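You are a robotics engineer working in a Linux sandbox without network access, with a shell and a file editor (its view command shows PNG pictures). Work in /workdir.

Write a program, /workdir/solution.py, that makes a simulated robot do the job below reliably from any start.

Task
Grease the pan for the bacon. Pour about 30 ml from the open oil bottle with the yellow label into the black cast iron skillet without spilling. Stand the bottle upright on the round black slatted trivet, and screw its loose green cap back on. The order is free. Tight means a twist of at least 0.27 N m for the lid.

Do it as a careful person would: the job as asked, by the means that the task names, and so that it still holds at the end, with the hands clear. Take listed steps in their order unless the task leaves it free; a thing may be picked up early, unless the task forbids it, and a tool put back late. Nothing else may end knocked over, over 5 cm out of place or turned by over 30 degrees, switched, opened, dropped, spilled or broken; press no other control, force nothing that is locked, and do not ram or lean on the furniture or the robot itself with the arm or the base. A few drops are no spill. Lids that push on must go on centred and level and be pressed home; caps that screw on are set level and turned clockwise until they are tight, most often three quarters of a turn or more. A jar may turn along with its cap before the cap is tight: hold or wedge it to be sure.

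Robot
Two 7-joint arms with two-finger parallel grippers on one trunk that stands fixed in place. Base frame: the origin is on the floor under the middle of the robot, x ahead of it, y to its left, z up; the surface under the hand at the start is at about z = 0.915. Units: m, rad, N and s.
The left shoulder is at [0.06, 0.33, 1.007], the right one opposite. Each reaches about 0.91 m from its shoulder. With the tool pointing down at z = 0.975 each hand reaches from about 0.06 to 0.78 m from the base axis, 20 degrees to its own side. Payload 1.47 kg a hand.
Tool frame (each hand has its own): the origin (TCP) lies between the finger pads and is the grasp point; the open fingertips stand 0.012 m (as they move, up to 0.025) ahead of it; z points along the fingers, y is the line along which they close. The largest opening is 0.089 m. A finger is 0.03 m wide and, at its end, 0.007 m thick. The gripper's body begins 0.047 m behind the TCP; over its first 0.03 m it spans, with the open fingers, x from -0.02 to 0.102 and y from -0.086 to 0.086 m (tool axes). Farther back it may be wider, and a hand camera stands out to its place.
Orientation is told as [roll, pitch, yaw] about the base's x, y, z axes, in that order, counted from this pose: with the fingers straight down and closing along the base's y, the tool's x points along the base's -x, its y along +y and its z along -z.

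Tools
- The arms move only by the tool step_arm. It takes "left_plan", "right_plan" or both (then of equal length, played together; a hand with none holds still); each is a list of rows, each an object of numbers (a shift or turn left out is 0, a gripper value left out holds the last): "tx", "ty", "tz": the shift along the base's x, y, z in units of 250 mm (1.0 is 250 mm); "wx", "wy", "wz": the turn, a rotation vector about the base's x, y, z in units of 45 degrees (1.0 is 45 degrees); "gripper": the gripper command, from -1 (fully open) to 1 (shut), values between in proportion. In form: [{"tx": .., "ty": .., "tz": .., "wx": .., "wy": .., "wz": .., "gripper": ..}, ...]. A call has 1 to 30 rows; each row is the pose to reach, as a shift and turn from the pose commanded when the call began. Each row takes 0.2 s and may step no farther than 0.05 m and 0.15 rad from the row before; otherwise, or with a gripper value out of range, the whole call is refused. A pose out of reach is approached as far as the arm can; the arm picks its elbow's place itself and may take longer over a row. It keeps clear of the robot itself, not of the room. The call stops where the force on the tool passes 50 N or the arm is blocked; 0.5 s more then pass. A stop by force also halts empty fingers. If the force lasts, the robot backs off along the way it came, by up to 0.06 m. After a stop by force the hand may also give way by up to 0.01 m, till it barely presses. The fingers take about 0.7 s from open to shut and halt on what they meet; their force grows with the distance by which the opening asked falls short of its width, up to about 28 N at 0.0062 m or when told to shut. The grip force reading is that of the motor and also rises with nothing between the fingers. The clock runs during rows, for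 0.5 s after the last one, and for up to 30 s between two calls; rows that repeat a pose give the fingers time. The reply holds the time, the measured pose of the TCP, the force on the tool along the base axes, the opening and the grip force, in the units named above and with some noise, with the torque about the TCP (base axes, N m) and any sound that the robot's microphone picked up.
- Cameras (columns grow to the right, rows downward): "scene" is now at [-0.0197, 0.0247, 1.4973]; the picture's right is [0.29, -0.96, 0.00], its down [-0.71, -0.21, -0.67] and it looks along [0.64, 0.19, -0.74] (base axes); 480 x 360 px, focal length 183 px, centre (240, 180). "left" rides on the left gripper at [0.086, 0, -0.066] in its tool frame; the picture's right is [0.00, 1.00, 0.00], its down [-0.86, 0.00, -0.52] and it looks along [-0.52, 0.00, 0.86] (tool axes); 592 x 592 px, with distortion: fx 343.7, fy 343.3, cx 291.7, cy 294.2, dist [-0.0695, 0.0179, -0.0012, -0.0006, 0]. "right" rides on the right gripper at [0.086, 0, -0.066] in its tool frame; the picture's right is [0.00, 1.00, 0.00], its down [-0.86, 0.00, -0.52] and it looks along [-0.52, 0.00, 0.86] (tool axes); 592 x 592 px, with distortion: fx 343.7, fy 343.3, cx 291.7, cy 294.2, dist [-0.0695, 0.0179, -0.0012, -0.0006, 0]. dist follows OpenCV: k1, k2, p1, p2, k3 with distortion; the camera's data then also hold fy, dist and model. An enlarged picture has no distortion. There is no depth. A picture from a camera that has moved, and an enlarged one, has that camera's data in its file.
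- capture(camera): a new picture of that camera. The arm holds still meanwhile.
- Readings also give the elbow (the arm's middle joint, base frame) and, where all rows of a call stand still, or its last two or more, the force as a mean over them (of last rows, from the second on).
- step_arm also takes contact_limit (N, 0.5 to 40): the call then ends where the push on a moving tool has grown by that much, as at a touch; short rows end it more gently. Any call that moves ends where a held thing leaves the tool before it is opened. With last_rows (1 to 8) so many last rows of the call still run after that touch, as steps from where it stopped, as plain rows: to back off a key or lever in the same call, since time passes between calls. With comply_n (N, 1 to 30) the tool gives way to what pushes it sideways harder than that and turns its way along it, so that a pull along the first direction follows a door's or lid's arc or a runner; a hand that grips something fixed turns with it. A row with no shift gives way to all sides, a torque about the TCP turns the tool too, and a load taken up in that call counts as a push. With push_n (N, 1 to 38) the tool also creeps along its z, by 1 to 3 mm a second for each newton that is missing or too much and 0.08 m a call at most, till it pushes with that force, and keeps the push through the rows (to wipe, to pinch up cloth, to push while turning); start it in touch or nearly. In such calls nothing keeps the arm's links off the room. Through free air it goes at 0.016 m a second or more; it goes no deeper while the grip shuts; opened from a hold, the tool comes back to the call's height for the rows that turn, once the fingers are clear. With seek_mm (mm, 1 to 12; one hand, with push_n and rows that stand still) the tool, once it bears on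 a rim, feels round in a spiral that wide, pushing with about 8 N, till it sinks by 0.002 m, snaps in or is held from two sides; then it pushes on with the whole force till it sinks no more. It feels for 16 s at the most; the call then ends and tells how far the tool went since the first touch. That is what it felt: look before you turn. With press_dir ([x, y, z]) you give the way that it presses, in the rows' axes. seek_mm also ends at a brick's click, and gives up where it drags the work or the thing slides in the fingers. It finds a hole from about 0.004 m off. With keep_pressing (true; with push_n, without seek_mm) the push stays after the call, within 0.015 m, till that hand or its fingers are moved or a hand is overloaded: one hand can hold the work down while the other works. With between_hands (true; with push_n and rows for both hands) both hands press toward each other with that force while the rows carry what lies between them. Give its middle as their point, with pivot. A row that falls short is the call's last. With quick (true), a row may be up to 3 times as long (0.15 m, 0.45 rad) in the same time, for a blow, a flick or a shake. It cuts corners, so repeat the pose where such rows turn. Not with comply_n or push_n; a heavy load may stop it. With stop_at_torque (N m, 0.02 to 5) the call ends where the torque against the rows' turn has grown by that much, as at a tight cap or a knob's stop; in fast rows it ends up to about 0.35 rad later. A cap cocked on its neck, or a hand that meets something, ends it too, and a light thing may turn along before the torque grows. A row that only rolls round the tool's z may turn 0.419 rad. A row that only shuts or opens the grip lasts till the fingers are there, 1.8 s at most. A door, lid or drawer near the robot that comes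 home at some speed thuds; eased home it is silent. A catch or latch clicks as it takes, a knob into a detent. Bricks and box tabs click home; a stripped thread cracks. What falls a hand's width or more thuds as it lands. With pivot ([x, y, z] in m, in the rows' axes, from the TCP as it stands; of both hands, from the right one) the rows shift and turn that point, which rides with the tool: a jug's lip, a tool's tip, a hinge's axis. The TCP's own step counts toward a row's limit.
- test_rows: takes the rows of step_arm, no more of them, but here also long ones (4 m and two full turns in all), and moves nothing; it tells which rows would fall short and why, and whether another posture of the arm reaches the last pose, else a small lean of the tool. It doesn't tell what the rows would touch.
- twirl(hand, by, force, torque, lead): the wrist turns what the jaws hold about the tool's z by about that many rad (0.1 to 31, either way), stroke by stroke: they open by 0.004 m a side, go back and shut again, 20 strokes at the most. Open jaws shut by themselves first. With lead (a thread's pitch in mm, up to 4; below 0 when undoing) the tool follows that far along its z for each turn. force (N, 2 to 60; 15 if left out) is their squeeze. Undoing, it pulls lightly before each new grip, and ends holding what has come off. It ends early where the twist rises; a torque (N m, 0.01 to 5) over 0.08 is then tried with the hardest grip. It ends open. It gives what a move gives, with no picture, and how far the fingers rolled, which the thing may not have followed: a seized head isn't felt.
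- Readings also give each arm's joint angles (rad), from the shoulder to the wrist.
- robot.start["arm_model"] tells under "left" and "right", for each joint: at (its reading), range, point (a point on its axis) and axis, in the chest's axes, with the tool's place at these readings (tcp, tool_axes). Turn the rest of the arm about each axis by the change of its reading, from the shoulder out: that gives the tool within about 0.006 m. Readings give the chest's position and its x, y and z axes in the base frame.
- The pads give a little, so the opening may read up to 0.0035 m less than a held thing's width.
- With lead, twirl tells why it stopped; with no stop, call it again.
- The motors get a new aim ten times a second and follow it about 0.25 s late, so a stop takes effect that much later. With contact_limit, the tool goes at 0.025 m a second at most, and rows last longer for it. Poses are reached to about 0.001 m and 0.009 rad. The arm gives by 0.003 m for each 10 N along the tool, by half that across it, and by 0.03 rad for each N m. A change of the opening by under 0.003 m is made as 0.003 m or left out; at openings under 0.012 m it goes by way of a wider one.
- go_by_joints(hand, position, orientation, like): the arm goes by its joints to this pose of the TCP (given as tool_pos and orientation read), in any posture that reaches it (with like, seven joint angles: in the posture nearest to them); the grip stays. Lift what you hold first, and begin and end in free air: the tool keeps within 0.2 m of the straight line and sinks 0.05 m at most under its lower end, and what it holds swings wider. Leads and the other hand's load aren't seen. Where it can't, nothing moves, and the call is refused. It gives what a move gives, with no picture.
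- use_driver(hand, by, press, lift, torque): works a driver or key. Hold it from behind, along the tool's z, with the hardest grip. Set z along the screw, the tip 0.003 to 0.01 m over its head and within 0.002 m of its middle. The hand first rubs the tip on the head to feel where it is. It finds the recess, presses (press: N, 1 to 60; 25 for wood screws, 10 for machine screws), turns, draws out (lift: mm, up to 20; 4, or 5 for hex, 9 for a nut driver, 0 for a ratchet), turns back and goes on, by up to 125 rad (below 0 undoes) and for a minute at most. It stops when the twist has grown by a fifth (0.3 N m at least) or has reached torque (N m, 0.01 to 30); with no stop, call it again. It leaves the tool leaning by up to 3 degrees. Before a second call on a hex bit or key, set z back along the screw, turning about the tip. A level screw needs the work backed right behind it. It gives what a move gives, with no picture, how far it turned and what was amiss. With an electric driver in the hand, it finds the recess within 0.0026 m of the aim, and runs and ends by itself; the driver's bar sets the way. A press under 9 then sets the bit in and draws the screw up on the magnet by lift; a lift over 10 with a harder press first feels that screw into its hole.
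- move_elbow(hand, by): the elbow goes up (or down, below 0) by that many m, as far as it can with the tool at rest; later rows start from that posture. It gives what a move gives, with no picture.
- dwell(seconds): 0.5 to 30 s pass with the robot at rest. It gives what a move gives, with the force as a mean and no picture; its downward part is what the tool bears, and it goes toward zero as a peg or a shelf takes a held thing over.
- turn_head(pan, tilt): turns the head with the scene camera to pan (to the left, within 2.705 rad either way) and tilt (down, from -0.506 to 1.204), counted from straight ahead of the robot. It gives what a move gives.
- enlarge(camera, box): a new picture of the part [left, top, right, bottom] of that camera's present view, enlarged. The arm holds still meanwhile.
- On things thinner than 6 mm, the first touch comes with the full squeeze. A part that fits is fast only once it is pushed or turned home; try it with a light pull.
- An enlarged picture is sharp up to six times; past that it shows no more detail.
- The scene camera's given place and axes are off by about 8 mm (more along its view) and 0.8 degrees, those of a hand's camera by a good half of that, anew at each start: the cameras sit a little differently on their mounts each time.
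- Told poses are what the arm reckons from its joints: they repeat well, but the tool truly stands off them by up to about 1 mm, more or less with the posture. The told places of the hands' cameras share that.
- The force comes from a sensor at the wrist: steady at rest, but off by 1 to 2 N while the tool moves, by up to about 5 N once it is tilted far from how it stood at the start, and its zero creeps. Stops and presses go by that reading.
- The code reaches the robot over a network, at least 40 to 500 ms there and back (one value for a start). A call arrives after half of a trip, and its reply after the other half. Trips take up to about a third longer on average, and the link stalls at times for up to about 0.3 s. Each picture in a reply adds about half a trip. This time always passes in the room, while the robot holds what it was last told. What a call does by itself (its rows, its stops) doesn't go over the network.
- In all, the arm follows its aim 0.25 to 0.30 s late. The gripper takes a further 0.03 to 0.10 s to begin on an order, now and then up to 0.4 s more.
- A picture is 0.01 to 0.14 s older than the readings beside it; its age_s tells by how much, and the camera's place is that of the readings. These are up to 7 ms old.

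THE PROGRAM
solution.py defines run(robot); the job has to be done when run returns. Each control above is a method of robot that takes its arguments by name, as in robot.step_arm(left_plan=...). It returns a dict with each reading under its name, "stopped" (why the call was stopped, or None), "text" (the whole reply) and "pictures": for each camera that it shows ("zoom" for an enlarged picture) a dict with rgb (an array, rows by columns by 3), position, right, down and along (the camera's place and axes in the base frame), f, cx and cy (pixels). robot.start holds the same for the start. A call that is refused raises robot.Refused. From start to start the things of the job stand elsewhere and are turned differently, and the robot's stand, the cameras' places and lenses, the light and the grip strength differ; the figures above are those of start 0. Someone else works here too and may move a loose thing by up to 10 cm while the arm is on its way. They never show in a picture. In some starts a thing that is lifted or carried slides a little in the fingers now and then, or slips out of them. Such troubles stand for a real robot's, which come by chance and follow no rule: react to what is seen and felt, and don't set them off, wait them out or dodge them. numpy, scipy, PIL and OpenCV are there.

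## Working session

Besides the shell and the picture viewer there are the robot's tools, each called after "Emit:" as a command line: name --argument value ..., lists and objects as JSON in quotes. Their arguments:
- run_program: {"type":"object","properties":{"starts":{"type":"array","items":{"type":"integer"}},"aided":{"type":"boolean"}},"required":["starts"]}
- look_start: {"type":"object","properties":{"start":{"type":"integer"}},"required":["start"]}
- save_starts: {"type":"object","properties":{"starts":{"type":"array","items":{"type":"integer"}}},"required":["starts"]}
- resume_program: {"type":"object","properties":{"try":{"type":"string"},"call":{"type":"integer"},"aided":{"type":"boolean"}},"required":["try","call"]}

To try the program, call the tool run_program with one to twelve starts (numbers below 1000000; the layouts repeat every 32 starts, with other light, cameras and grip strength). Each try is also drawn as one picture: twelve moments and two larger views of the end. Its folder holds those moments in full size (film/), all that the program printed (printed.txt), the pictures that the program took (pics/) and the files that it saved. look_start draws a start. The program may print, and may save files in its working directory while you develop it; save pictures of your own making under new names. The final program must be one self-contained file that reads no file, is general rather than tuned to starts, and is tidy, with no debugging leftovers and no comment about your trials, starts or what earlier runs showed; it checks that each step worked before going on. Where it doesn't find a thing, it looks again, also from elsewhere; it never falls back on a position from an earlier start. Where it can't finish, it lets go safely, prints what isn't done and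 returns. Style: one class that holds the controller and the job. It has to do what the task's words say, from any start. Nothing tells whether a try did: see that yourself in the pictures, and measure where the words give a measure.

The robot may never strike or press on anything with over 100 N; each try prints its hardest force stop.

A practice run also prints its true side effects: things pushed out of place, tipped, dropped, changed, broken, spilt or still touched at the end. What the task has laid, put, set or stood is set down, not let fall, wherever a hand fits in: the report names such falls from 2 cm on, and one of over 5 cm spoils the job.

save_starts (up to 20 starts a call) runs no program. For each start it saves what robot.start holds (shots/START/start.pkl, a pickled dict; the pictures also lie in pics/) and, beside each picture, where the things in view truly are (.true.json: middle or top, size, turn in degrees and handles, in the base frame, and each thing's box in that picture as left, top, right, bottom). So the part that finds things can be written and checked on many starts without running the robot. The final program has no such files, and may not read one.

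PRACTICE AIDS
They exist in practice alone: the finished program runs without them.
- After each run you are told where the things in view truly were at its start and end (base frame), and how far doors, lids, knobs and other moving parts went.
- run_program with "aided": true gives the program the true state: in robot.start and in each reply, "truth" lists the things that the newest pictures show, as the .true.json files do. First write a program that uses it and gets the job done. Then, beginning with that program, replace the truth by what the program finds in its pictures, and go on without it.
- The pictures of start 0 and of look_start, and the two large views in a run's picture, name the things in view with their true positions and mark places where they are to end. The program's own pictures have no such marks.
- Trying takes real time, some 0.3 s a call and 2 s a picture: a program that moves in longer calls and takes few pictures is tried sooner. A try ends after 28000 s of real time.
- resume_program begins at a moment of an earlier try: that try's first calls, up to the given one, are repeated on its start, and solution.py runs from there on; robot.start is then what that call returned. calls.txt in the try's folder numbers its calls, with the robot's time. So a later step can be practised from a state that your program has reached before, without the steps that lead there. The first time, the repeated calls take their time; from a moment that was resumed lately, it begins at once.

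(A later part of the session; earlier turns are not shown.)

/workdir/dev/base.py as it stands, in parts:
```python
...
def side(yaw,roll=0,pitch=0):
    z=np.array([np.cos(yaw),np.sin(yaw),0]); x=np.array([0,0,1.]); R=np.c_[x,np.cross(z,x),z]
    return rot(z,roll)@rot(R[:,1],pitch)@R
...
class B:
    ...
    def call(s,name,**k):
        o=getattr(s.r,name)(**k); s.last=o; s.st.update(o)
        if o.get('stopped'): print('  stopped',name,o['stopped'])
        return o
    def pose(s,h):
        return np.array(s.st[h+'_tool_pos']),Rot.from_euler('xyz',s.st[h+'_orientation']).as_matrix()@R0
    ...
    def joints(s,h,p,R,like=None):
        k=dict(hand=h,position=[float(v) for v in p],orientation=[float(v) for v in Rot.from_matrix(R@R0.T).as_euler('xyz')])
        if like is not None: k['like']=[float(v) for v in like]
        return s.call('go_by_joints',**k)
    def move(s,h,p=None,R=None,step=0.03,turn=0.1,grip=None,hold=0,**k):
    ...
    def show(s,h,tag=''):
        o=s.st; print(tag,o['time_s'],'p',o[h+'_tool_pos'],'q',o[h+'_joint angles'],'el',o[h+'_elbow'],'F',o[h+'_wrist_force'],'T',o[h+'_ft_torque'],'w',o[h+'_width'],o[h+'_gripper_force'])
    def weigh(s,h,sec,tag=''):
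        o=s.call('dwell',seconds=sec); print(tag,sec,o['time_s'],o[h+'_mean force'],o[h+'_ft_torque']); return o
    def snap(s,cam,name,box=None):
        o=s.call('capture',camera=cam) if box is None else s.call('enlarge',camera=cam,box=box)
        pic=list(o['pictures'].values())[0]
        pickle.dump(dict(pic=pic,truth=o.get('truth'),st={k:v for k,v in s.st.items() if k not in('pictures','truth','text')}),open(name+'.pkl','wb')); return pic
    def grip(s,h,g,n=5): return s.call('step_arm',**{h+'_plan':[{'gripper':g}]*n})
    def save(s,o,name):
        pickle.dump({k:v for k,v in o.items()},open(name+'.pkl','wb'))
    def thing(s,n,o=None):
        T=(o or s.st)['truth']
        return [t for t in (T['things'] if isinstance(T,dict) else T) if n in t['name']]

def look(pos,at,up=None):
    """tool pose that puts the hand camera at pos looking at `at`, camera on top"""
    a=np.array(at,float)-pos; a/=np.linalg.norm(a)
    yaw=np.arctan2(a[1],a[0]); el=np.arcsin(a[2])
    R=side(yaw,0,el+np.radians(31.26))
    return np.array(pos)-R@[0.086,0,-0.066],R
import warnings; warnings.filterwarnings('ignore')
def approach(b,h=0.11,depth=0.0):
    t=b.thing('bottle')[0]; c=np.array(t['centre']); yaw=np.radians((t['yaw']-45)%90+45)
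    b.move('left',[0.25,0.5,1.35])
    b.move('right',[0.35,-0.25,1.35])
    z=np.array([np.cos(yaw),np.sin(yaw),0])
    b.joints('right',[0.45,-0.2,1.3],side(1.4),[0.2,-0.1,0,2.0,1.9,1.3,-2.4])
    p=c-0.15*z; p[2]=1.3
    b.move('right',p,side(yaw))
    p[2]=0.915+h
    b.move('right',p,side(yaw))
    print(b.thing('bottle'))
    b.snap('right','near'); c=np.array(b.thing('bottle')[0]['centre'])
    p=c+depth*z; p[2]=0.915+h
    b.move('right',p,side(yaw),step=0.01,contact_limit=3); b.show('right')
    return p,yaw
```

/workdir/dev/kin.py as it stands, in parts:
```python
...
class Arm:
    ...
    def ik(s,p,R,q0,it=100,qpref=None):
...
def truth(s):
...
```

```bash
cd /workdir/runs/008_start2; grep -v "cast iron" printed.txt | cut -c1-200; python3 - <<'E'
from PIL import Image
import pickle
L=lambda n:Image.fromarray(pickle.load(open(n+'.pkl','rb'))['pic']['rgb'])
W=Image.new('RGB',(480*4,480+360))
for i,n in enumerate(['up0','t70','t78','up1']): W.paste(L(n).resize((480,480)),(i*480,0))
for i,n in enumerate(['s68','s72','s78','send']): W.paste(L(n),(i*480,480))
W.save('/workdir/dev/v.png')
E
```

```text
 27.2 p [0.4541, 0.1969, 1.1044] q [0.258, 0.424, 0.403, 1.719, 1.592, 1.23, -2.138] el [0.2141, -0.2679, 1.2541] F [0.7, 0.5, -7.7] T [-0.03, -0.03, 0.13] w 0.0712 26.5
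[{'name': 'sunflower oil bottle', 'centre': [0.453, 0.199, 1.131], 'size': [0.08, 0.08, 0.273], 'yaw': 109.0, 'tilt': 0, 'foot_top_z': [0.994, 1.267]}]
 32.9 p [0.7699, -0.0913, 1.1292] q [0.031, 0.435, 0.182, 1.578, 1.997, 0.756, -2.224] el [0.2299, -0.3151, 1.2508] F [0.3, 0.4, -7.6] T [-0.02, 0.02, 0.02] w 0.0708 25.8
upright 2 35.6 [0.28, 0.5, -7.75] [-0.02, 0.02, 0.01]
upright 2 38.4 [0.3, 0.5, -7.77] [-0.03, 0.04, 0.02]
[{'name': 'sunflower oil bottle', 'centre': [0.771, -0.09, 1.154], 'size': [0.08, 0.08, 0.273], 'yaw': 50.0, 'tilt': 0, 'foot_top_z': [1.017, 1.291]}]
tilt 30 1 43.8 [0.25, 0.55, -7.99] [-0.05, -0.06, 0.01]
tilt 30 2 46.5 [0.24, 0.57, -7.98] [-0.04, -0.08, 0.01]
tilt 0 1 50.2 [0.27, 0.52, -7.9] [0.0, 0.01, 0.03]
tilt 0 2 52.9 [0.28, 0.52, -7.87] [-0.01, 0.02, 0.02]
tilt 45 1 57.2 [0.22, 0.58, -7.88] [-0.1, -0.11, 0.02]
tilt 45 2 60.0 [0.21, 0.57, -7.92] [-0.1, -0.11, -0.02]
tilt 0 1 64.1 [0.19, 0.44, -7.97] [0.01, 0.01, 0.03]
tilt 0 2 66.8 [0.19, 0.43, -7.99] [0.01, 0.0, 0.01]
tilt 50 1 71.1 [0.22, 0.39, -8.06] [-0.09, -0.13, 0.03]
tilt 50 2 73.8 [0.22, 0.36, -8.06] [-0.06, -0.15, 0.02]
tilt 0 1 78.2 [0.21, 0.31, -8.02] [0.0, 0.01, 0.03]
tilt 0 2 80.9 [0.21, 0.32, -8.02] [0.03, -0.02, 0.03]
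tilt 50 1 86.4 [0.28, 0.4, -7.98] [-0.1, -0.11, 0.03]
tilt 50 1 88.2 [0.28, 0.37, -7.98] [-0.11, -0.11, 0.05]
tilt 50 1 90.0 [0.3, 0.37, -7.95] [-0.09, -0.12, 0.02]
tilt 60 1 93.0 [0.26, 0.28, -8.17] [-0.09, -0.14, 0.04]
tilt 60 1 95.0 [0.27, 0.26, -8.17] [-0.08, -0.14, 0.07]
tilt 60 1 96.7 [0.28, 0.28, -8.17] [-0.08, -0.15, 0.04]
tilt 64 1 100.4 [0.27, 0.28, -8.15] [-0.1, -0.14, 0.02]
tilt 64 1 102.1 [0.3, 0.28, -8.15] [-0.08, -0.16, 0.0]
tilt 64 1 103.9 [0.28, 0.3, -8.12] [-0.09, -0.16, 0.04]
tilt 68 1 107.4 [0.28, 0.3, -8.14] [-0.05, -0.17, -0.02]
tilt 68 1 109.2 [0.26, 0.32, -8.14] [-0.1, -0.14, 0.0]
tilt 68 1 110.9 [0.29, 0.33, -8.15] [-0.07, -0.15, 0.04]
tilt 70 1 114.3 [0.17, 0.31, -8.02] [-0.07, -0.15, 0.02]
tilt 70 1 116.0 [0.17, 0.32, -8.02] [-0.1, -0.12, -0.01]
tilt 70 1 117.8 [0.17, 0.31, -8.0] [-0.09, -0.13, 0.0]
tilt 72 1 121.1 [0.3, 0.37, -8.08] [-0.09, -0.13, 0.03]
tilt 72 1 122.9 [0.3, 0.35, -8.07] [-0.06, -0.16, 0.01]
tilt 72 1 124.7 [0.29, 0.36, -8.09] [-0.09, -0.13, 0.02]
tilt 74 1 128.1 [0.31, 0.37, -8.12] [-0.08, -0.15, 0.02]
tilt 74 1 129.8 [0.33, 0.34, -8.13] [-0.08, -0.16, 0.02]
tilt 74 1 131.6 [0.35, 0.35, -8.17] [-0.07, -0.16, 0.0]
tilt 76 1 135.1 [0.29, 0.34, -8.09] [-0.1, -0.12, 0.01]
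tilt 76 1 136.8 [0.26, 0.33, -8.1] [-0.09, -0.14, 0.01]
tilt 76 1 138.5 [0.26, 0.33, -8.12] [-0.08, -0.14, 0.02]
tilt 78 1 141.8 [0.41, 0.28, -8.1] [-0.08, -0.12, 0.02]
tilt 78 1 143.6 [0.4, 0.26, -8.12] [-0.07, -0.13, 0.04]
tilt 78 1 145.3 [0.45, 0.28, -8.13] [-0.05, -0.15, 0.0]
 145.3 p [0.7687, -0.0916, 1.1301] q [-0.044, 0.438, 0.281, 1.58, 1.979, 0.726, -0.887] el [0.2311, -0.3231, 1.2509] F [0.2, 0.4, -8.3] T [-0.05, -0.15, 0.0] w 0.0712 26.3
 149.6 p [0.7705, -0.0909, 1.1304] q [0.044, 0.435, 0.169, 1.574, 1.998, 0.754, -2.22] el [0.23, -0.314, 1.2509] F [0.5, 0.5, -8.0] T [0.01, -0.02, 0.03] w 0.0708 25.4
upright 2 152.4 [0.28, 0.37, -8.14] [0.04, -0.03, 0.0]
upright 2 155.1 [0.26, 0.37, -8.11] [0.01, -0.01, -0.01]
[{'name': 'sunflower oil bottle', 'centre': [0.771, -0.09, 1.147], 'size': [0.08, 0.08, 0.273], 'yaw': 46.0, 'tilt': 0, 'foot_top_z': [1.01, 1.284]}]
```

View /workdir/dev/v.png

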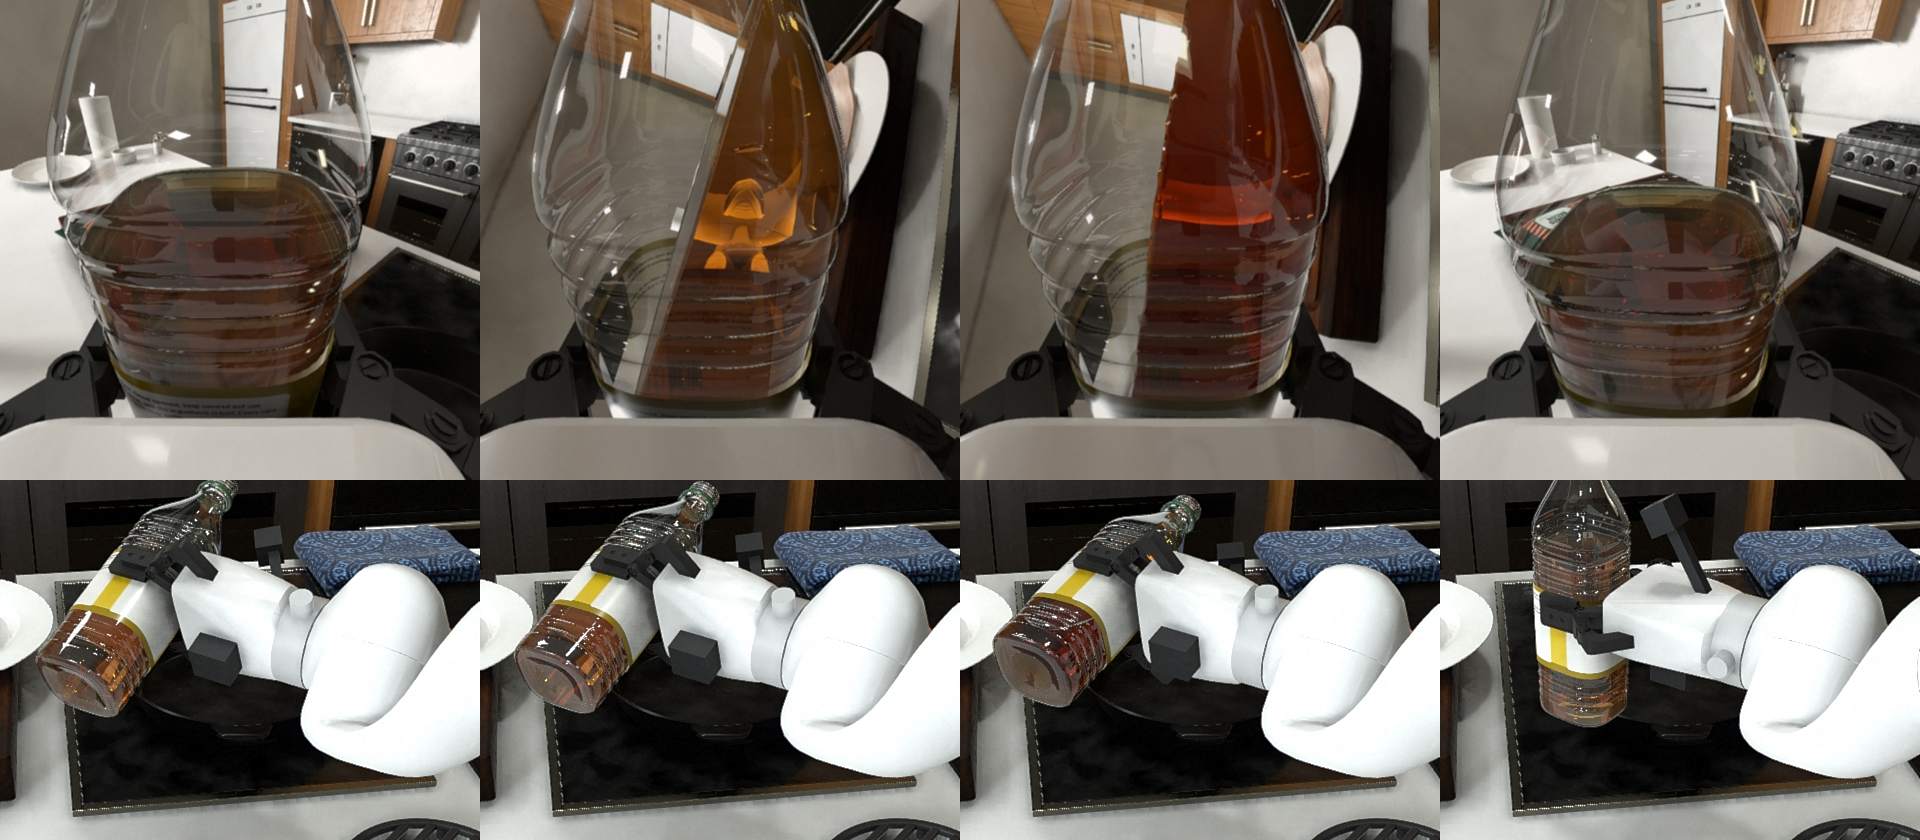

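```bash
cd /workdir; tail -12 runs/008_start2/calls.txt | tr '\n' ';'
cat > dev/e6.py <<'E'
def run(robot):
    b=B(robot); p,R=b.pose('right'); y=np.radians(50)
    b.move('left',[0.45,0.35,1.35])
    pl,Rl=look(np.array([0.76,0.22,1.2]),[0.89,-0.2,1.05])
    b.joints('left',pl,Rl,[0,0.3,0,1.5,-1.6,1.3,-2.3]); b.show('left')
    b.snap('left','l0')
    for th in [79,80,81,82,83,84]:
        b.call('step_arm',right_plan=[dict(wx=np.cos(y)/45,wy=np.sin(y)/45)])
        print(th,b.thing('bottle')[0]['tilt'])
        for i in range(4): b.weigh('right',0.5,'tilt %d'%th); 
        b.snap('right','t%d'%th); b.snap('left','l%d'%th,[196,196,396,396])
        b.weigh('right',0.5,'tilt %d'%th)
    b.move('right',p,side(y),turn=0.1); b.show('right')
    for i in range(2): b.weigh('right',2,'upright')
    b.snap('right','up1'); b.snap('left','lend',[196,250,396,450]); print(b.thing('bottle'))
E
cat dev/base.py dev/e6.py > solution.py
```

```text
80 139.1 s enlarge;81 140.1 s step_arm;82 141.8 s dwell;83 143.6 s dwell;84 145.3 s dwell;85 145.6 s capture;86 145.9 s enlarge;87 149.6 s step_arm;88 152.4 s dwell;89 155.1 s dwell;90 155.3 s capture;91 155.7 s enlarge;
```

Emit:
resume_program --try "008_start2" --call 86 --aided true

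```text
start 2: the program crashed; ended at 150 s after 1 calls; force stops 0; side effects: oil tipped; oil is still touched; picture: runs/009_start2/film.png
truly, at the start (base frame, m): sunflower oil bottle middle [0.454, 0.197, 1.051], turned 109.0 degrees; cast iron skillet middle [0.965, -0.213, 0.954], turned -6.0 degrees; trivet top [0.567, -0.331, 0.933], turned 133.0 degrees; lid middle [0.46, -0.13, 0.924], turned -90.0 degrees; pepper mill middle [0.5, 0.3, 1.005], turned -90.0 degrees
truly, at the end (base frame, m): sunflower oil bottle middle [0.784, -0.102, 1.134], turned 49.0 degrees; cast iron skillet middle [0.965, -0.213, 0.954], turned -6.0 degrees; trivet top [0.567, -0.331, 0.933], turned 133.0 degrees; bacon rasher middle [1.008, 0.089, 0.991]; bacon rasher middle [1.008, 0.1, 0.99]; bacon rasher middle [1.01, 0.113, 0.988]; white bacon plate middle [1.003, 0.129, 0.984], turned -90.0 degrees; bacon rasher middle [1.011, 0.123, 0.983]; lid middle [0.46, -0.13, 0.924], turned -90.0 degrees; trivet middle [0.567, -0.331, 0.924], turned 133.0 degrees; bacon rasher middle [1.0, 0.17, 0.982]; bacon rasher middle [0.996, 0.177, 0.986]; pepper mill middle [0.5, 0.3, 1.005], turned -90.0 degrees; walnut chopping board middle [0.978, 0.251, 0.943], turned -91.0 degrees
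   left hand out of reach, approached as far as the arm can: row 7 (row 7: joint 7 at its end (1 is at the shoulder); short by 0.007 m and 0.0 rad)
 150.0 p [0.3998, 0.3874, 1.3493] q [2.484, -0.396, -1.599, 0.38, -0.831, 2.588, -3.007] el [0.1831, 0.3581, 1.2771] F [-0.3, -0.2, 0.0] T [0.02, -0.03, 0.01] w 0.0888 0.1
Traceback (most recent call last):
  File "solution.py", line 82, in run
    b.move('left',[0.45,0.35,1.35])
    ~~~~~~^^^^^^^^^^^^^^^^^^^^^^^^^
  File "solution.py", line 41, in move
    if p is not None and not o.get('stopped') and np.linalg.norm(s.pose(h)[0]-p)>0.006: s.show(h); raise RuntimeError('short')
                                                                                                   ^^^^^^^^^^^^^^^^^^^^^^^^^^^
RuntimeError: short
```

```bash
cd /workdir; sed -i "/b.move('left',\[0.45,0.35,1.35\])/d" dev/e6.py
python3 - <<'E'
import sys; sys.path.insert(0,'dev')
from kin import *
from base import look
np.set_printoptions(precision=2,suppress=True)
pl,Rl=look(np.array([0.76,0.22,1.2]),[0.89,-0.2,1.05]); print(pl)
print(L.ik(pl,Rl,[0,0.3,0,1.5,-1.6,1.3,-2.3]))
print(L.ik(pl,Rl,[0,0.3,0,1.5,1.6,1.3,-2.3]))
E
cat dev/base.py dev/e6.py > solution.py
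```

```text
[0.78 0.14 1.13]
(array([ 0.64,  1.42, -1.55,  1.3 , -3.05,  1.91, -1.47]), True)
(array([-0.07,  0.78,  0.04,  1.21,  1.85,  1.42, -2.04]), True)
```

```bash
cd /workdir; sed -i "s/0.76,0.22,1.2\]/0.76,0.28,1.25]/; s/\[0,0.3,0,1.5,-1.6,1.3,-2.3\]/[0,0.7,0,1.2,1.8,1.4,-2.0]/" dev/e6.py; cat dev/base.py dev/e6.py > solution.py
```

```text
(no output)
```

Emit:
resume_program --try "008_start2" --call 86 --aided true

```text
start 2: the program ran to its end; ended at 209 s after 55 calls; force stops 0; side effects: oil is still touched; picture: runs/010_start2/film.png
truly, at the start (base frame, m): sunflower oil bottle middle [0.454, 0.197, 1.051], turned 109.0 degrees; cast iron skillet middle [0.965, -0.213, 0.954], turned -6.0 degrees; trivet top [0.567, -0.331, 0.933], turned 133.0 degrees; lid middle [0.46, -0.13, 0.924], turned -90.0 degrees; pepper mill middle [0.5, 0.3, 1.005], turned -90.0 degrees
truly, at the end (base frame, m): sunflower oil bottle middle [0.77, -0.09, 1.149], turned 46.0 degrees; cast iron skillet middle [0.965, -0.213, 0.954], turned -6.0 degrees; trivet top [0.567, -0.331, 0.933], turned 133.0 degrees; sealed bacon pack middle [0.897, 0.342, 0.981]; bacon rasher middle [0.996, 0.177, 0.986]; bacon rasher middle [1.0, 0.17, 0.982]; white bacon plate middle [1.003, 0.129, 0.984], turned -90.0 degrees; walnut chopping board middle [0.978, 0.251, 0.943], turned -91.0 degrees; bacon rasher middle [1.01, 0.113, 0.988]; bacon rasher middle [1.011, 0.123, 0.983]; bacon rasher middle [1.008, 0.1, 0.99]; bacon rasher middle [1.008, 0.089, 0.991]; pepper mill middle [0.5, 0.3, 1.005], turned -90.0 degrees; lid middle [0.46, -0.13, 0.924], turned -90.0 degrees; trivet middle [0.567, -0.331, 0.924], turned 133.0 degrees
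 151.5 p [0.7809, 0.2038, 1.1759] q [-0.127, 0.777, -0.056, 1.077, 1.791, 1.536, -1.862] el [0.3011, 0.364, 1.1791] F [-0.1, -0.4, 0.6] T [0.07, -0.01, -0.04] w 0.0888 0.1
79 79
tilt 79 0.5 154.1 [0.29, 0.3, -8.15] [-0.06, -0.15, 0.03]
tilt 79 0.5 155.4 [0.36, 0.26, -8.15] [-0.06, -0.14, 0.04]
tilt 79 0.5 156.7 [0.37, 0.26, -8.14] [-0.06, -0.15, 0.02]
tilt 79 0.5 157.9 [0.38, 0.27, -8.15] [-0.09, -0.13, 0.05]
tilt 79 0.5 159.8 [0.37, 0.26, -8.16] [-0.06, -0.15, 0.02]
80 80
tilt 80 0.5 162.0 [0.34, 0.27, -8.01] [-0.08, -0.12, 0.02]
tilt 80 0.5 163.2 [0.31, 0.24, -8.05] [-0.07, -0.12, 0.02]
tilt 80 0.5 164.4 [0.31, 0.29, -8.08] [-0.06, -0.14, 0.04]
tilt 80 0.5 165.7 [0.31, 0.29, -8.11] [-0.07, -0.13, 0.03]
tilt 80 0.5 167.7 [0.29, 0.22, -8.07] [-0.08, -0.12, 0.05]
81 81
tilt 81 0.5 169.9 [0.36, 0.33, -8.08] [-0.06, -0.11, 0.04]
tilt 81 0.5 171.2 [0.34, 0.32, -8.03] [-0.06, -0.11, 0.02]
tilt 81 0.5 172.4 [0.34, 0.34, -7.97] [-0.09, -0.09, 0.0]
tilt 81 0.5 173.6 [0.37, 0.32, -7.94] [-0.09, -0.09, 0.05]
tilt 81 0.5 175.6 [0.34, 0.32, -7.94] [-0.04, -0.13, 0.02]
82 82
tilt 82 0.5 177.7 [0.42, 0.25, -7.8] [-0.05, -0.11, 0.06]
tilt 82 0.5 178.9 [0.41, 0.26, -7.76] [-0.06, -0.1, 0.04]
tilt 82 0.5 180.2 [0.41, 0.24, -7.68] [-0.05, -0.11, 0.05]
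tilt 82 0.5 181.5 [0.41, 0.22, -7.64] [-0.08, -0.09, 0.03]
tilt 82 0.5 183.6 [0.39, 0.23, -7.55] [-0.07, -0.1, 0.03]
83 83
tilt 83 0.5 185.8 [0.39, 0.26, -7.46] [-0.04, -0.11, 0.03]
tilt 83 0.5 187.1 [0.37, 0.28, -7.38] [-0.01, -0.14, 0.05]
tilt 83 0.5 188.3 [0.36, 0.28, -7.3] [-0.05, -0.1, 0.04]
tilt 83 0.5 189.6 [0.37, 0.28, -7.25] [-0.07, -0.08, 0.05]
tilt 83 0.5 191.5 [0.37, 0.26, -7.17] [-0.05, -0.11, 0.07]
84 84
tilt 84 0.5 193.8 [0.35, 0.32, -7.17] [-0.04, -0.09, 0.02]
tilt 84 0.5 195.0 [0.34, 0.29, -7.06] [-0.03, -0.1, 0.03]
tilt 84 0.5 196.2 [0.35, 0.3, -6.99] [-0.03, -0.1, 0.04]
tilt 84 0.5 197.5 [0.34, 0.29, -6.94] [-0.04, -0.09, 0.07]
tilt 84 0.5 199.4 [0.33, 0.29, -6.85] [-0.04, -0.09, 0.06]
 203.2 p [0.7696, -0.0905, 1.1299] q [0.045, 0.433, 0.169, 1.581, 2.014, 0.754, -2.231] el [0.2288, -0.3129, 1.2511] F [0.4, 0.2, -6.6] T [0.01, -0.01, 0.05] w 0.0708 25.7
upright 2 205.9 [0.32, 0.27, -6.74] [0.0, 0.0, 0.02]
upright 2 208.6 [0.32, 0.25, -6.74] [0.03, -0.02, 0.04]
[{'name': 'sunflower oil bottle', 'centre': [0.77, -0.09, 1.149], 'size': [0.08, 0.08, 0.273], 'yaw': 46.0, 'tilt': 0, 'foot_top_z': [1.012, 1.285]}]
```

```bash
cd /workdir/runs/010_start2; python3 - <<'E'
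from PIL import Image
import pickle
L=lambda n:Image.fromarray(pickle.load(open(n+'.pkl','rb'))['pic']['rgb'])
W=Image.new('RGB',(480*4,480*2))
for i,n in enumerate(['l0','l80','l81','l82','l84','lend','t84','up1']): W.paste(L(n).resize((480,480)),(i%4*480,i//4*480))
W.save('/workdir/dev/v.png')
E
```

```text
(no output)
```

View /workdir/dev/v.png

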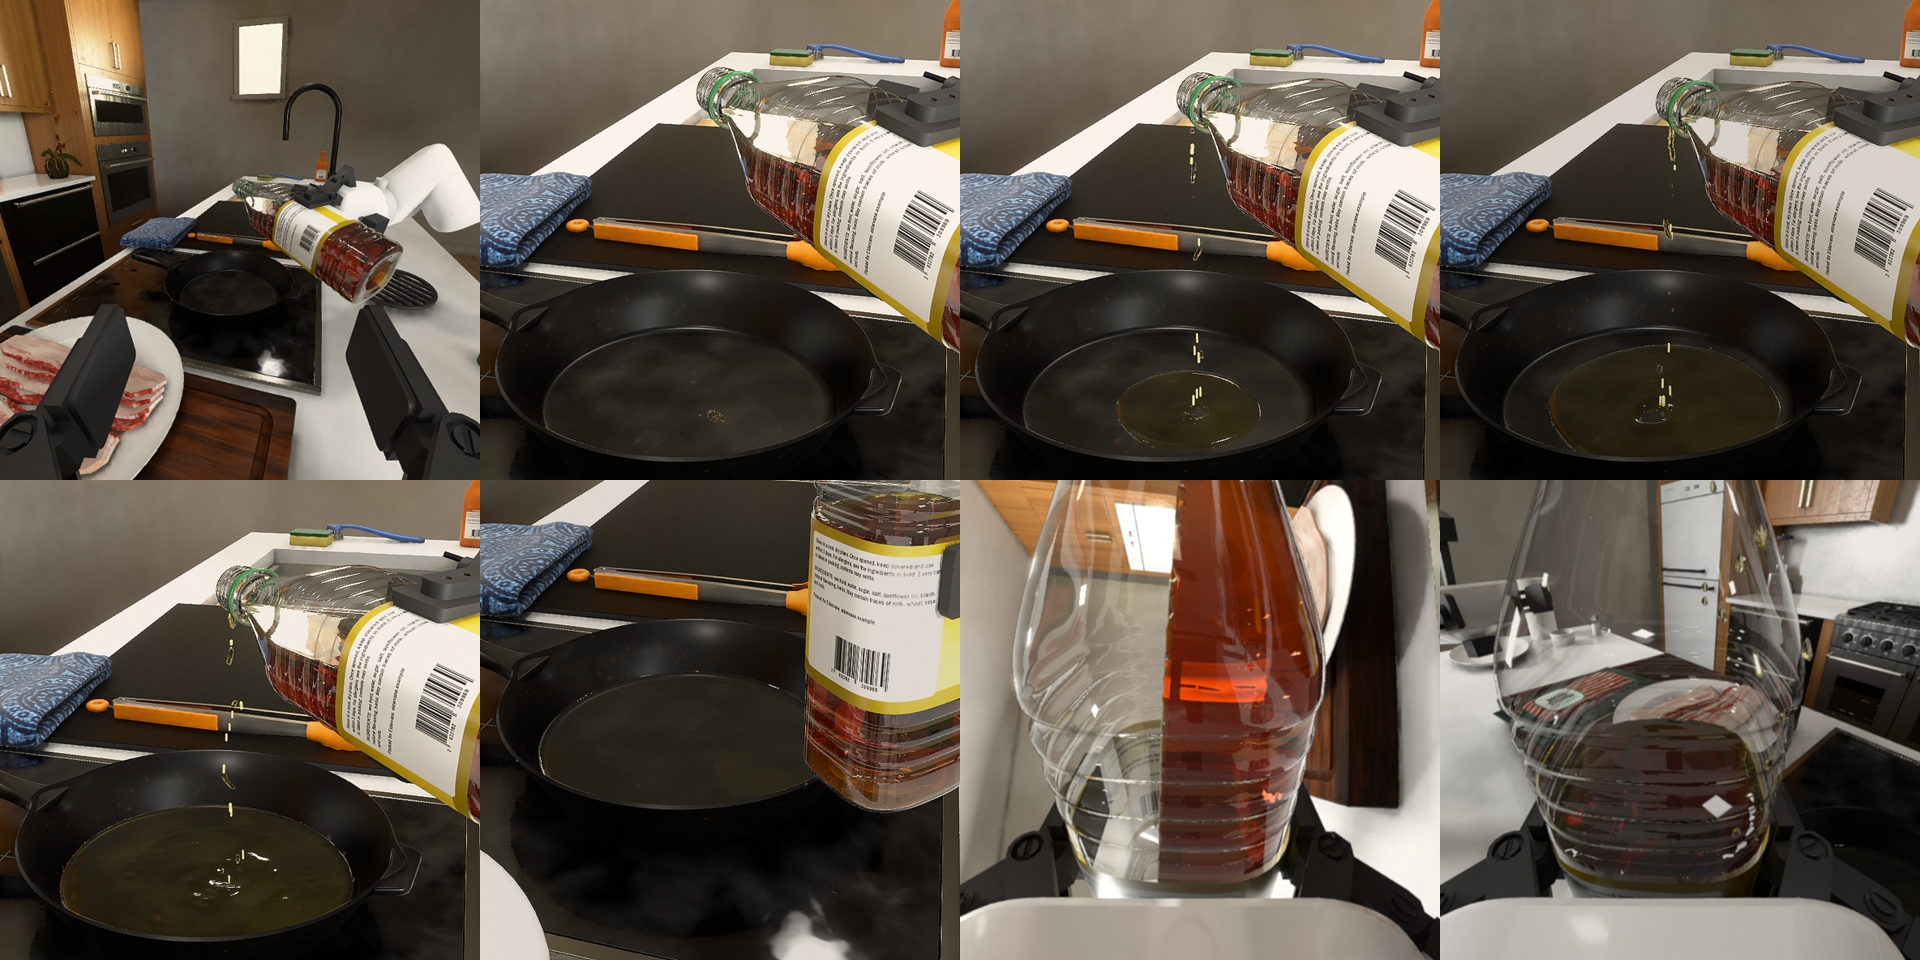

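```bash
cd /workdir; python3 - <<'E'
s=open('dev/base.py').read()
s=s.replace("def approach(b,h=0.11,depth=0.0):","def approach(b,h=0.11,depth=0.0,yaw=None):").replace("yaw=np.radians((t['yaw']-45)%90+45)\n    b.move","yaw=np.radians((t['yaw']-45)%90+45) if yaw is None else yaw\n    b.move")
open('dev/base.py','w').write(s)
E
cat > dev/e7.py <<'E'
def run(robot):
    b=B(robot)
    p,yaw=approach(b,yaw=np.radians(75)); print(b.thing('bottle')); b.snap('right','in')
    b.grip('right',1); b.show('right'); print(b.thing('bottle')); b.snap('right','held')
    p,R=b.pose('right')
    b.move('right',p+[0,0,0.03],side(yaw),step=0.005,hold=3); b.show('right'); print(b.thing('bottle'))
E
cat dev/base.py dev/e7.py > solution.py
```

```text
(no output)
```

Emit:
run_program --starts '[1,0]' --aided true

```text
start 1: the program ran to its end; ended at 27 s after 11 calls; force stops 0; side effects: oil is still touched; picture: runs/011_start1/film.png
truly, at the start (base frame, m): sunflower oil bottle middle [0.449, 0.186, 1.051], turned 30.0 degrees; cast iron skillet middle [0.796, -0.078, 0.954], turned -179.0 degrees; trivet top [0.439, -0.178, 0.933], turned 178.0 degrees; trivet middle [0.439, -0.178, 0.924], turned 178.0 degrees; lid middle [0.41, 0.02, 0.924], turned -90.0 degrees
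truly, at the end (base frame, m): sunflower oil bottle middle [0.449, 0.188, 1.082], turned 31.0 degrees; cast iron skillet middle [0.796, -0.078, 0.954], turned -179.0 degrees; trivet top [0.439, -0.178, 0.933], turned 178.0 degrees; lid middle [0.41, 0.02, 0.924], turned -90.0 degrees; pepper mill middle [0.45, 0.45, 1.005], turned -90.0 degrees; trivet middle [0.439, -0.178, 0.924], turned 178.0 degrees
[{'name': 'sunflower oil bottle', 'centre': [0.449, 0.186, 1.051], 'size': [0.08, 0.08, 0.273], 'yaw': 30.0, 'tilt': 0, 'foot_top_z': [0.915, 1.188]}]
 21.0 p [0.4488, 0.1865, 1.0255] q [0.035, 0.302, 0.791, 2.122, 2.417, 0.792, -2.827] el [0.1809, -0.288, 1.276] F [0.5, -1.0, -0.6] T [0.09, -0.03, 0.12] w 0.0888 0.0
[{'name': 'sunflower oil bottle', 'centre': [0.449, 0.186, 1.051], 'size': [0.08, 0.08, 0.273], 'yaw': 30.0, 'tilt': 0, 'foot_top_z': [0.915, 1.188]}]
 23.5 p [0.4487, 0.1855, 1.0257] q [0.033, 0.298, 0.791, 2.126, 2.419, 0.798, -2.829] el [0.1799, -0.2891, 1.276] F [0.7, -3.0, -0.2] T [0.09, -0.02, 0.11] w 0.0759 22.5
[{'name': 'sunflower oil bottle', 'centre': [0.449, 0.187, 1.052], 'size': [0.08, 0.08, 0.273], 'yaw': 30.0, 'tilt': 0, 'foot_top_z': [0.915, 1.188]}]
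 26.8 p [0.4489, 0.1864, 1.0558] q [0.024, 0.23, 0.803, 2.107, 2.384, 0.763, -2.73] el [0.1609, -0.29, 1.2841] F [0.7, -0.8, -7.1] T [0.1, -0.03, 0.13] w 0.0759 22.4
[{'name': 'sunflower oil bottle', 'centre': [0.449, 0.188, 1.082], 'size': [0.08, 0.08, 0.273], 'yaw': 31.0, 'tilt': 0, 'foot_top_z': [0.945, 1.218]}]

start 0: the program ran to its end; ended at 27 s after 11 calls; force stops 0; side effects: oil is still touched; picture: runs/011_start0/film.png
truly, at the start (base frame, m): sunflower oil bottle middle [0.443, 0.144, 1.051], turned 51.0 degrees; cast iron skillet middle [0.772, 0.05, 0.954], turned 39.0 degrees; trivet top [0.35, -0.093, 0.933], turned 85.0 degrees; trivet middle [0.35, -0.093, 0.924], turned 85.0 degrees; lid middle [0.31, 0.07, 0.924], turned -90.0 degrees; pepper mill middle [0.35, 0.5, 1.005], turned -90.0 degrees
truly, at the end (base frame, m): sunflower oil bottle middle [0.443, 0.144, 1.06], turned 53.0 degrees; cast iron skillet middle [0.772, 0.05, 0.954], turned 39.0 degrees; trivet top [0.35, -0.093, 0.933], turned 85.0 degrees; lid middle [0.31, 0.07, 0.924], turned -90.0 degrees; trivet middle [0.35, -0.093, 0.924], turned 85.0 degrees; pepper mill middle [0.35, 0.5, 1.005], turned -90.0 degrees; bacon rasher middle [0.858, 0.289, 0.991]; bacon rasher middle [0.858, 0.301, 0.99]
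truly, parts that move: soap pump slides from 0 (shut) to 14 (open) mm: -0 at the start, -0 to -0 on the way, -0 at the end; soap spout collar turns from 0 (shut) to 60 (open) degrees: 0 at the start, 0 to 0 on the way, 0 at the end; disposer button slides from 0 (shut) to 6 (open) mm: -0 at the start, -0 to -0 on the way, -0 at the end
[{'name': 'sunflower oil bottle', 'centre': [0.443, 0.144, 1.051], 'size': [0.08, 0.08, 0.273], 'yaw': 51.0, 'tilt': 0, 'foot_top_z': [0.915, 1.188]}]
 20.6 p [0.4432, 0.1438, 1.0246] q [0.033, 0.159, 0.693, 2.265, 2.365, 0.916, -2.724] el [0.1451, -0.2939, 1.29] F [-0.1, -0.3, 0.4] T [-0.03, 0.02, -0.05] w 0.0887 0.0
[{'name': 'sunflower oil bottle', 'centre': [0.443, 0.144, 1.051], 'size': [0.08, 0.08, 0.273], 'yaw': 51.0, 'tilt': 0, 'foot_top_z': [0.915, 1.188]}]
 23.2 p [0.4431, 0.1426, 1.025] q [0.031, 0.155, 0.691, 2.271, 2.365, 0.923, -2.726] el [0.144, -0.294, 1.2902] F [-0.5, -2.9, 0.3] T [0.04, -0.05, -0.04] w 0.0784 25.9
[{'name': 'sunflower oil bottle', 'centre': [0.443, 0.145, 1.052], 'size': [0.08, 0.08, 0.273], 'yaw': 52.0, 'tilt': 0, 'foot_top_z': [0.915, 1.188]}]
 26.5 p [0.4428, 0.1432, 1.0548] q [0.033, 0.073, 0.696, 2.257, 2.354, 0.88, -2.635] el [0.121, -0.294, 1.2959] F [0.0, 0.1, -8.4] T [-0.03, 0.02, -0.06] w 0.078 26.3
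[{'name': 'sunflower oil bottle', 'centre': [0.443, 0.144, 1.06], 'size': [0.08, 0.08, 0.273], 'yaw': 53.0, 'tilt': 0, 'foot_top_z': [0.923, 1.197]}]
```

```bash
cd /workdir; cat > dev/cam.py <<'E'
import numpy as np, cv2, pickle, json
from kin import truth
np.set_printoptions(precision=4,suppress=True,linewidth=200)
def axes(p): return np.array([p['right'],p['down'],p['along']],float)
def project(p,P):
    c=(np.asarray(P,float)-p['position'])@axes(p).T
    x=c[...,0]/c[...,2]; y=c[...,1]/c[...,2]
    if 'dist' in p:
        k1,k2,p1,p2,k3=p['dist']; r=x*x+y*y; g=1+r*(k1+r*(k2+r*k3))
        x,y=x*g+2*p1*x*y+p2*(r+2*x*x),y*g+p1*(r+2*y*y)+2*p2*x*y
    return np.stack([p['f']*x+p['cx'],p.get('fy',p['f'])*y+p['cy']],-1)
def ray(p,uv):
    uv=np.asarray(uv,float); K=np.array([[p['f'],0,p['cx']],[0,p.get('fy',p['f']),p['cy']],[0,0,1]])
    n=cv2.undistortPoints(uv.reshape(-1,1,2),K,np.array(p.get('dist',np.zeros(5)),float)).reshape(uv.shape)
    return np.concatenate([n,np.ones(n.shape[:-1]+(1,))],-1)@axes(p)
def onplane(p,uv,z):
    r=ray(p,uv); return p['position']+r*((z-p['position'][2])/r[...,2])[...,None]
def warp(p,c,half,z,res):
    g=np.arange(-half,half+1e-9,res); X,Y=np.meshgrid(c[0]-g,c[1]-g,indexing='ij')
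    uv=project(p,np.stack([X,Y,np.full_like(X,z)],-1)).astype(np.float32)
    return cv2.remap(p['rgb'],uv[...,0],uv[...,1],cv2.INTER_LINEAR)
def start(s): return pickle.load(open(f'/workdir/shots/{s}/start.pkl','rb'))
def load(run,n): return pickle.load(open(f'/workdir/runs/{run}/{n}.pkl','rb'))
def save(im,n='v'): cv2.imwrite(f'/workdir/dev/{n}.png',np.ascontiguousarray(im[...,::-1]) if im.ndim==3 else im)
def gam(im,g=0.5): return (255*(im/255.)**g).astype(np.uint8)
def grid(ims,nc):
    h=max(i.shape[0] for i in ims); w=max(i.shape[1] for i in ims); nr=-(-len(ims)//nc)
    W=np.zeros((nr*h,nc*w,3),np.uint8)
    for k,i in enumerate(ims):
        if i.ndim==2: i=np.dstack([i]*3)
        W[k//nc*h:k//nc*h+i.shape[0],k%nc*w:k%nc*w+i.shape[1]]=i
    return W
E
cd dev; python3 - <<'E'
from cam import *
# mean skillet image in its own frame, at rim height and floor height
out=[]
for z in (0.972,0.93):
    acc=[]
    for s in range(32):
        d=start(s); t=truth(s)['skillet']; a=np.radians(t['yaw']); c=np.array(t['centre'])
        p=d['pictures']['right']
        g=np.arange(-0.22,0.22,0.001); U,V=np.meshgrid(g,g)
        P=np.stack([c[0]+U*np.cos(a)-V*np.sin(a),c[1]+U*np.sin(a)+V*np.cos(a),np.full_like(U,z)],-1)
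        uv=project(p,P).astype(np.float32)
        im=cv2.remap(p['rgb'].astype(np.float32).mean(2),uv[...,0],uv[...,1],cv2.INTER_LINEAR)
        im=cv2.GaussianBlur(np.log(im+8),(0,0),1.5); gx,gy=np.gradient(im); acc.append(np.minimum(np.hypot(gx,gy),0.05))
    m=np.mean(acc,0); out.append((255*m/m.max()).astype(np.uint8))
p=load('004_start2','far')['pic']
f=cv2.resize(gam(p['rgb'][350:592,0:242]),(440,440),interpolation=cv2.INTER_CUBIC)
p2=load('010_start2','l80')['pic']
out+= [f,gam(warp(p2,[0.907,-0.207],0.22,0.972,0.001))]
save(grid(out,4))
E
```

```text
(no output)
```

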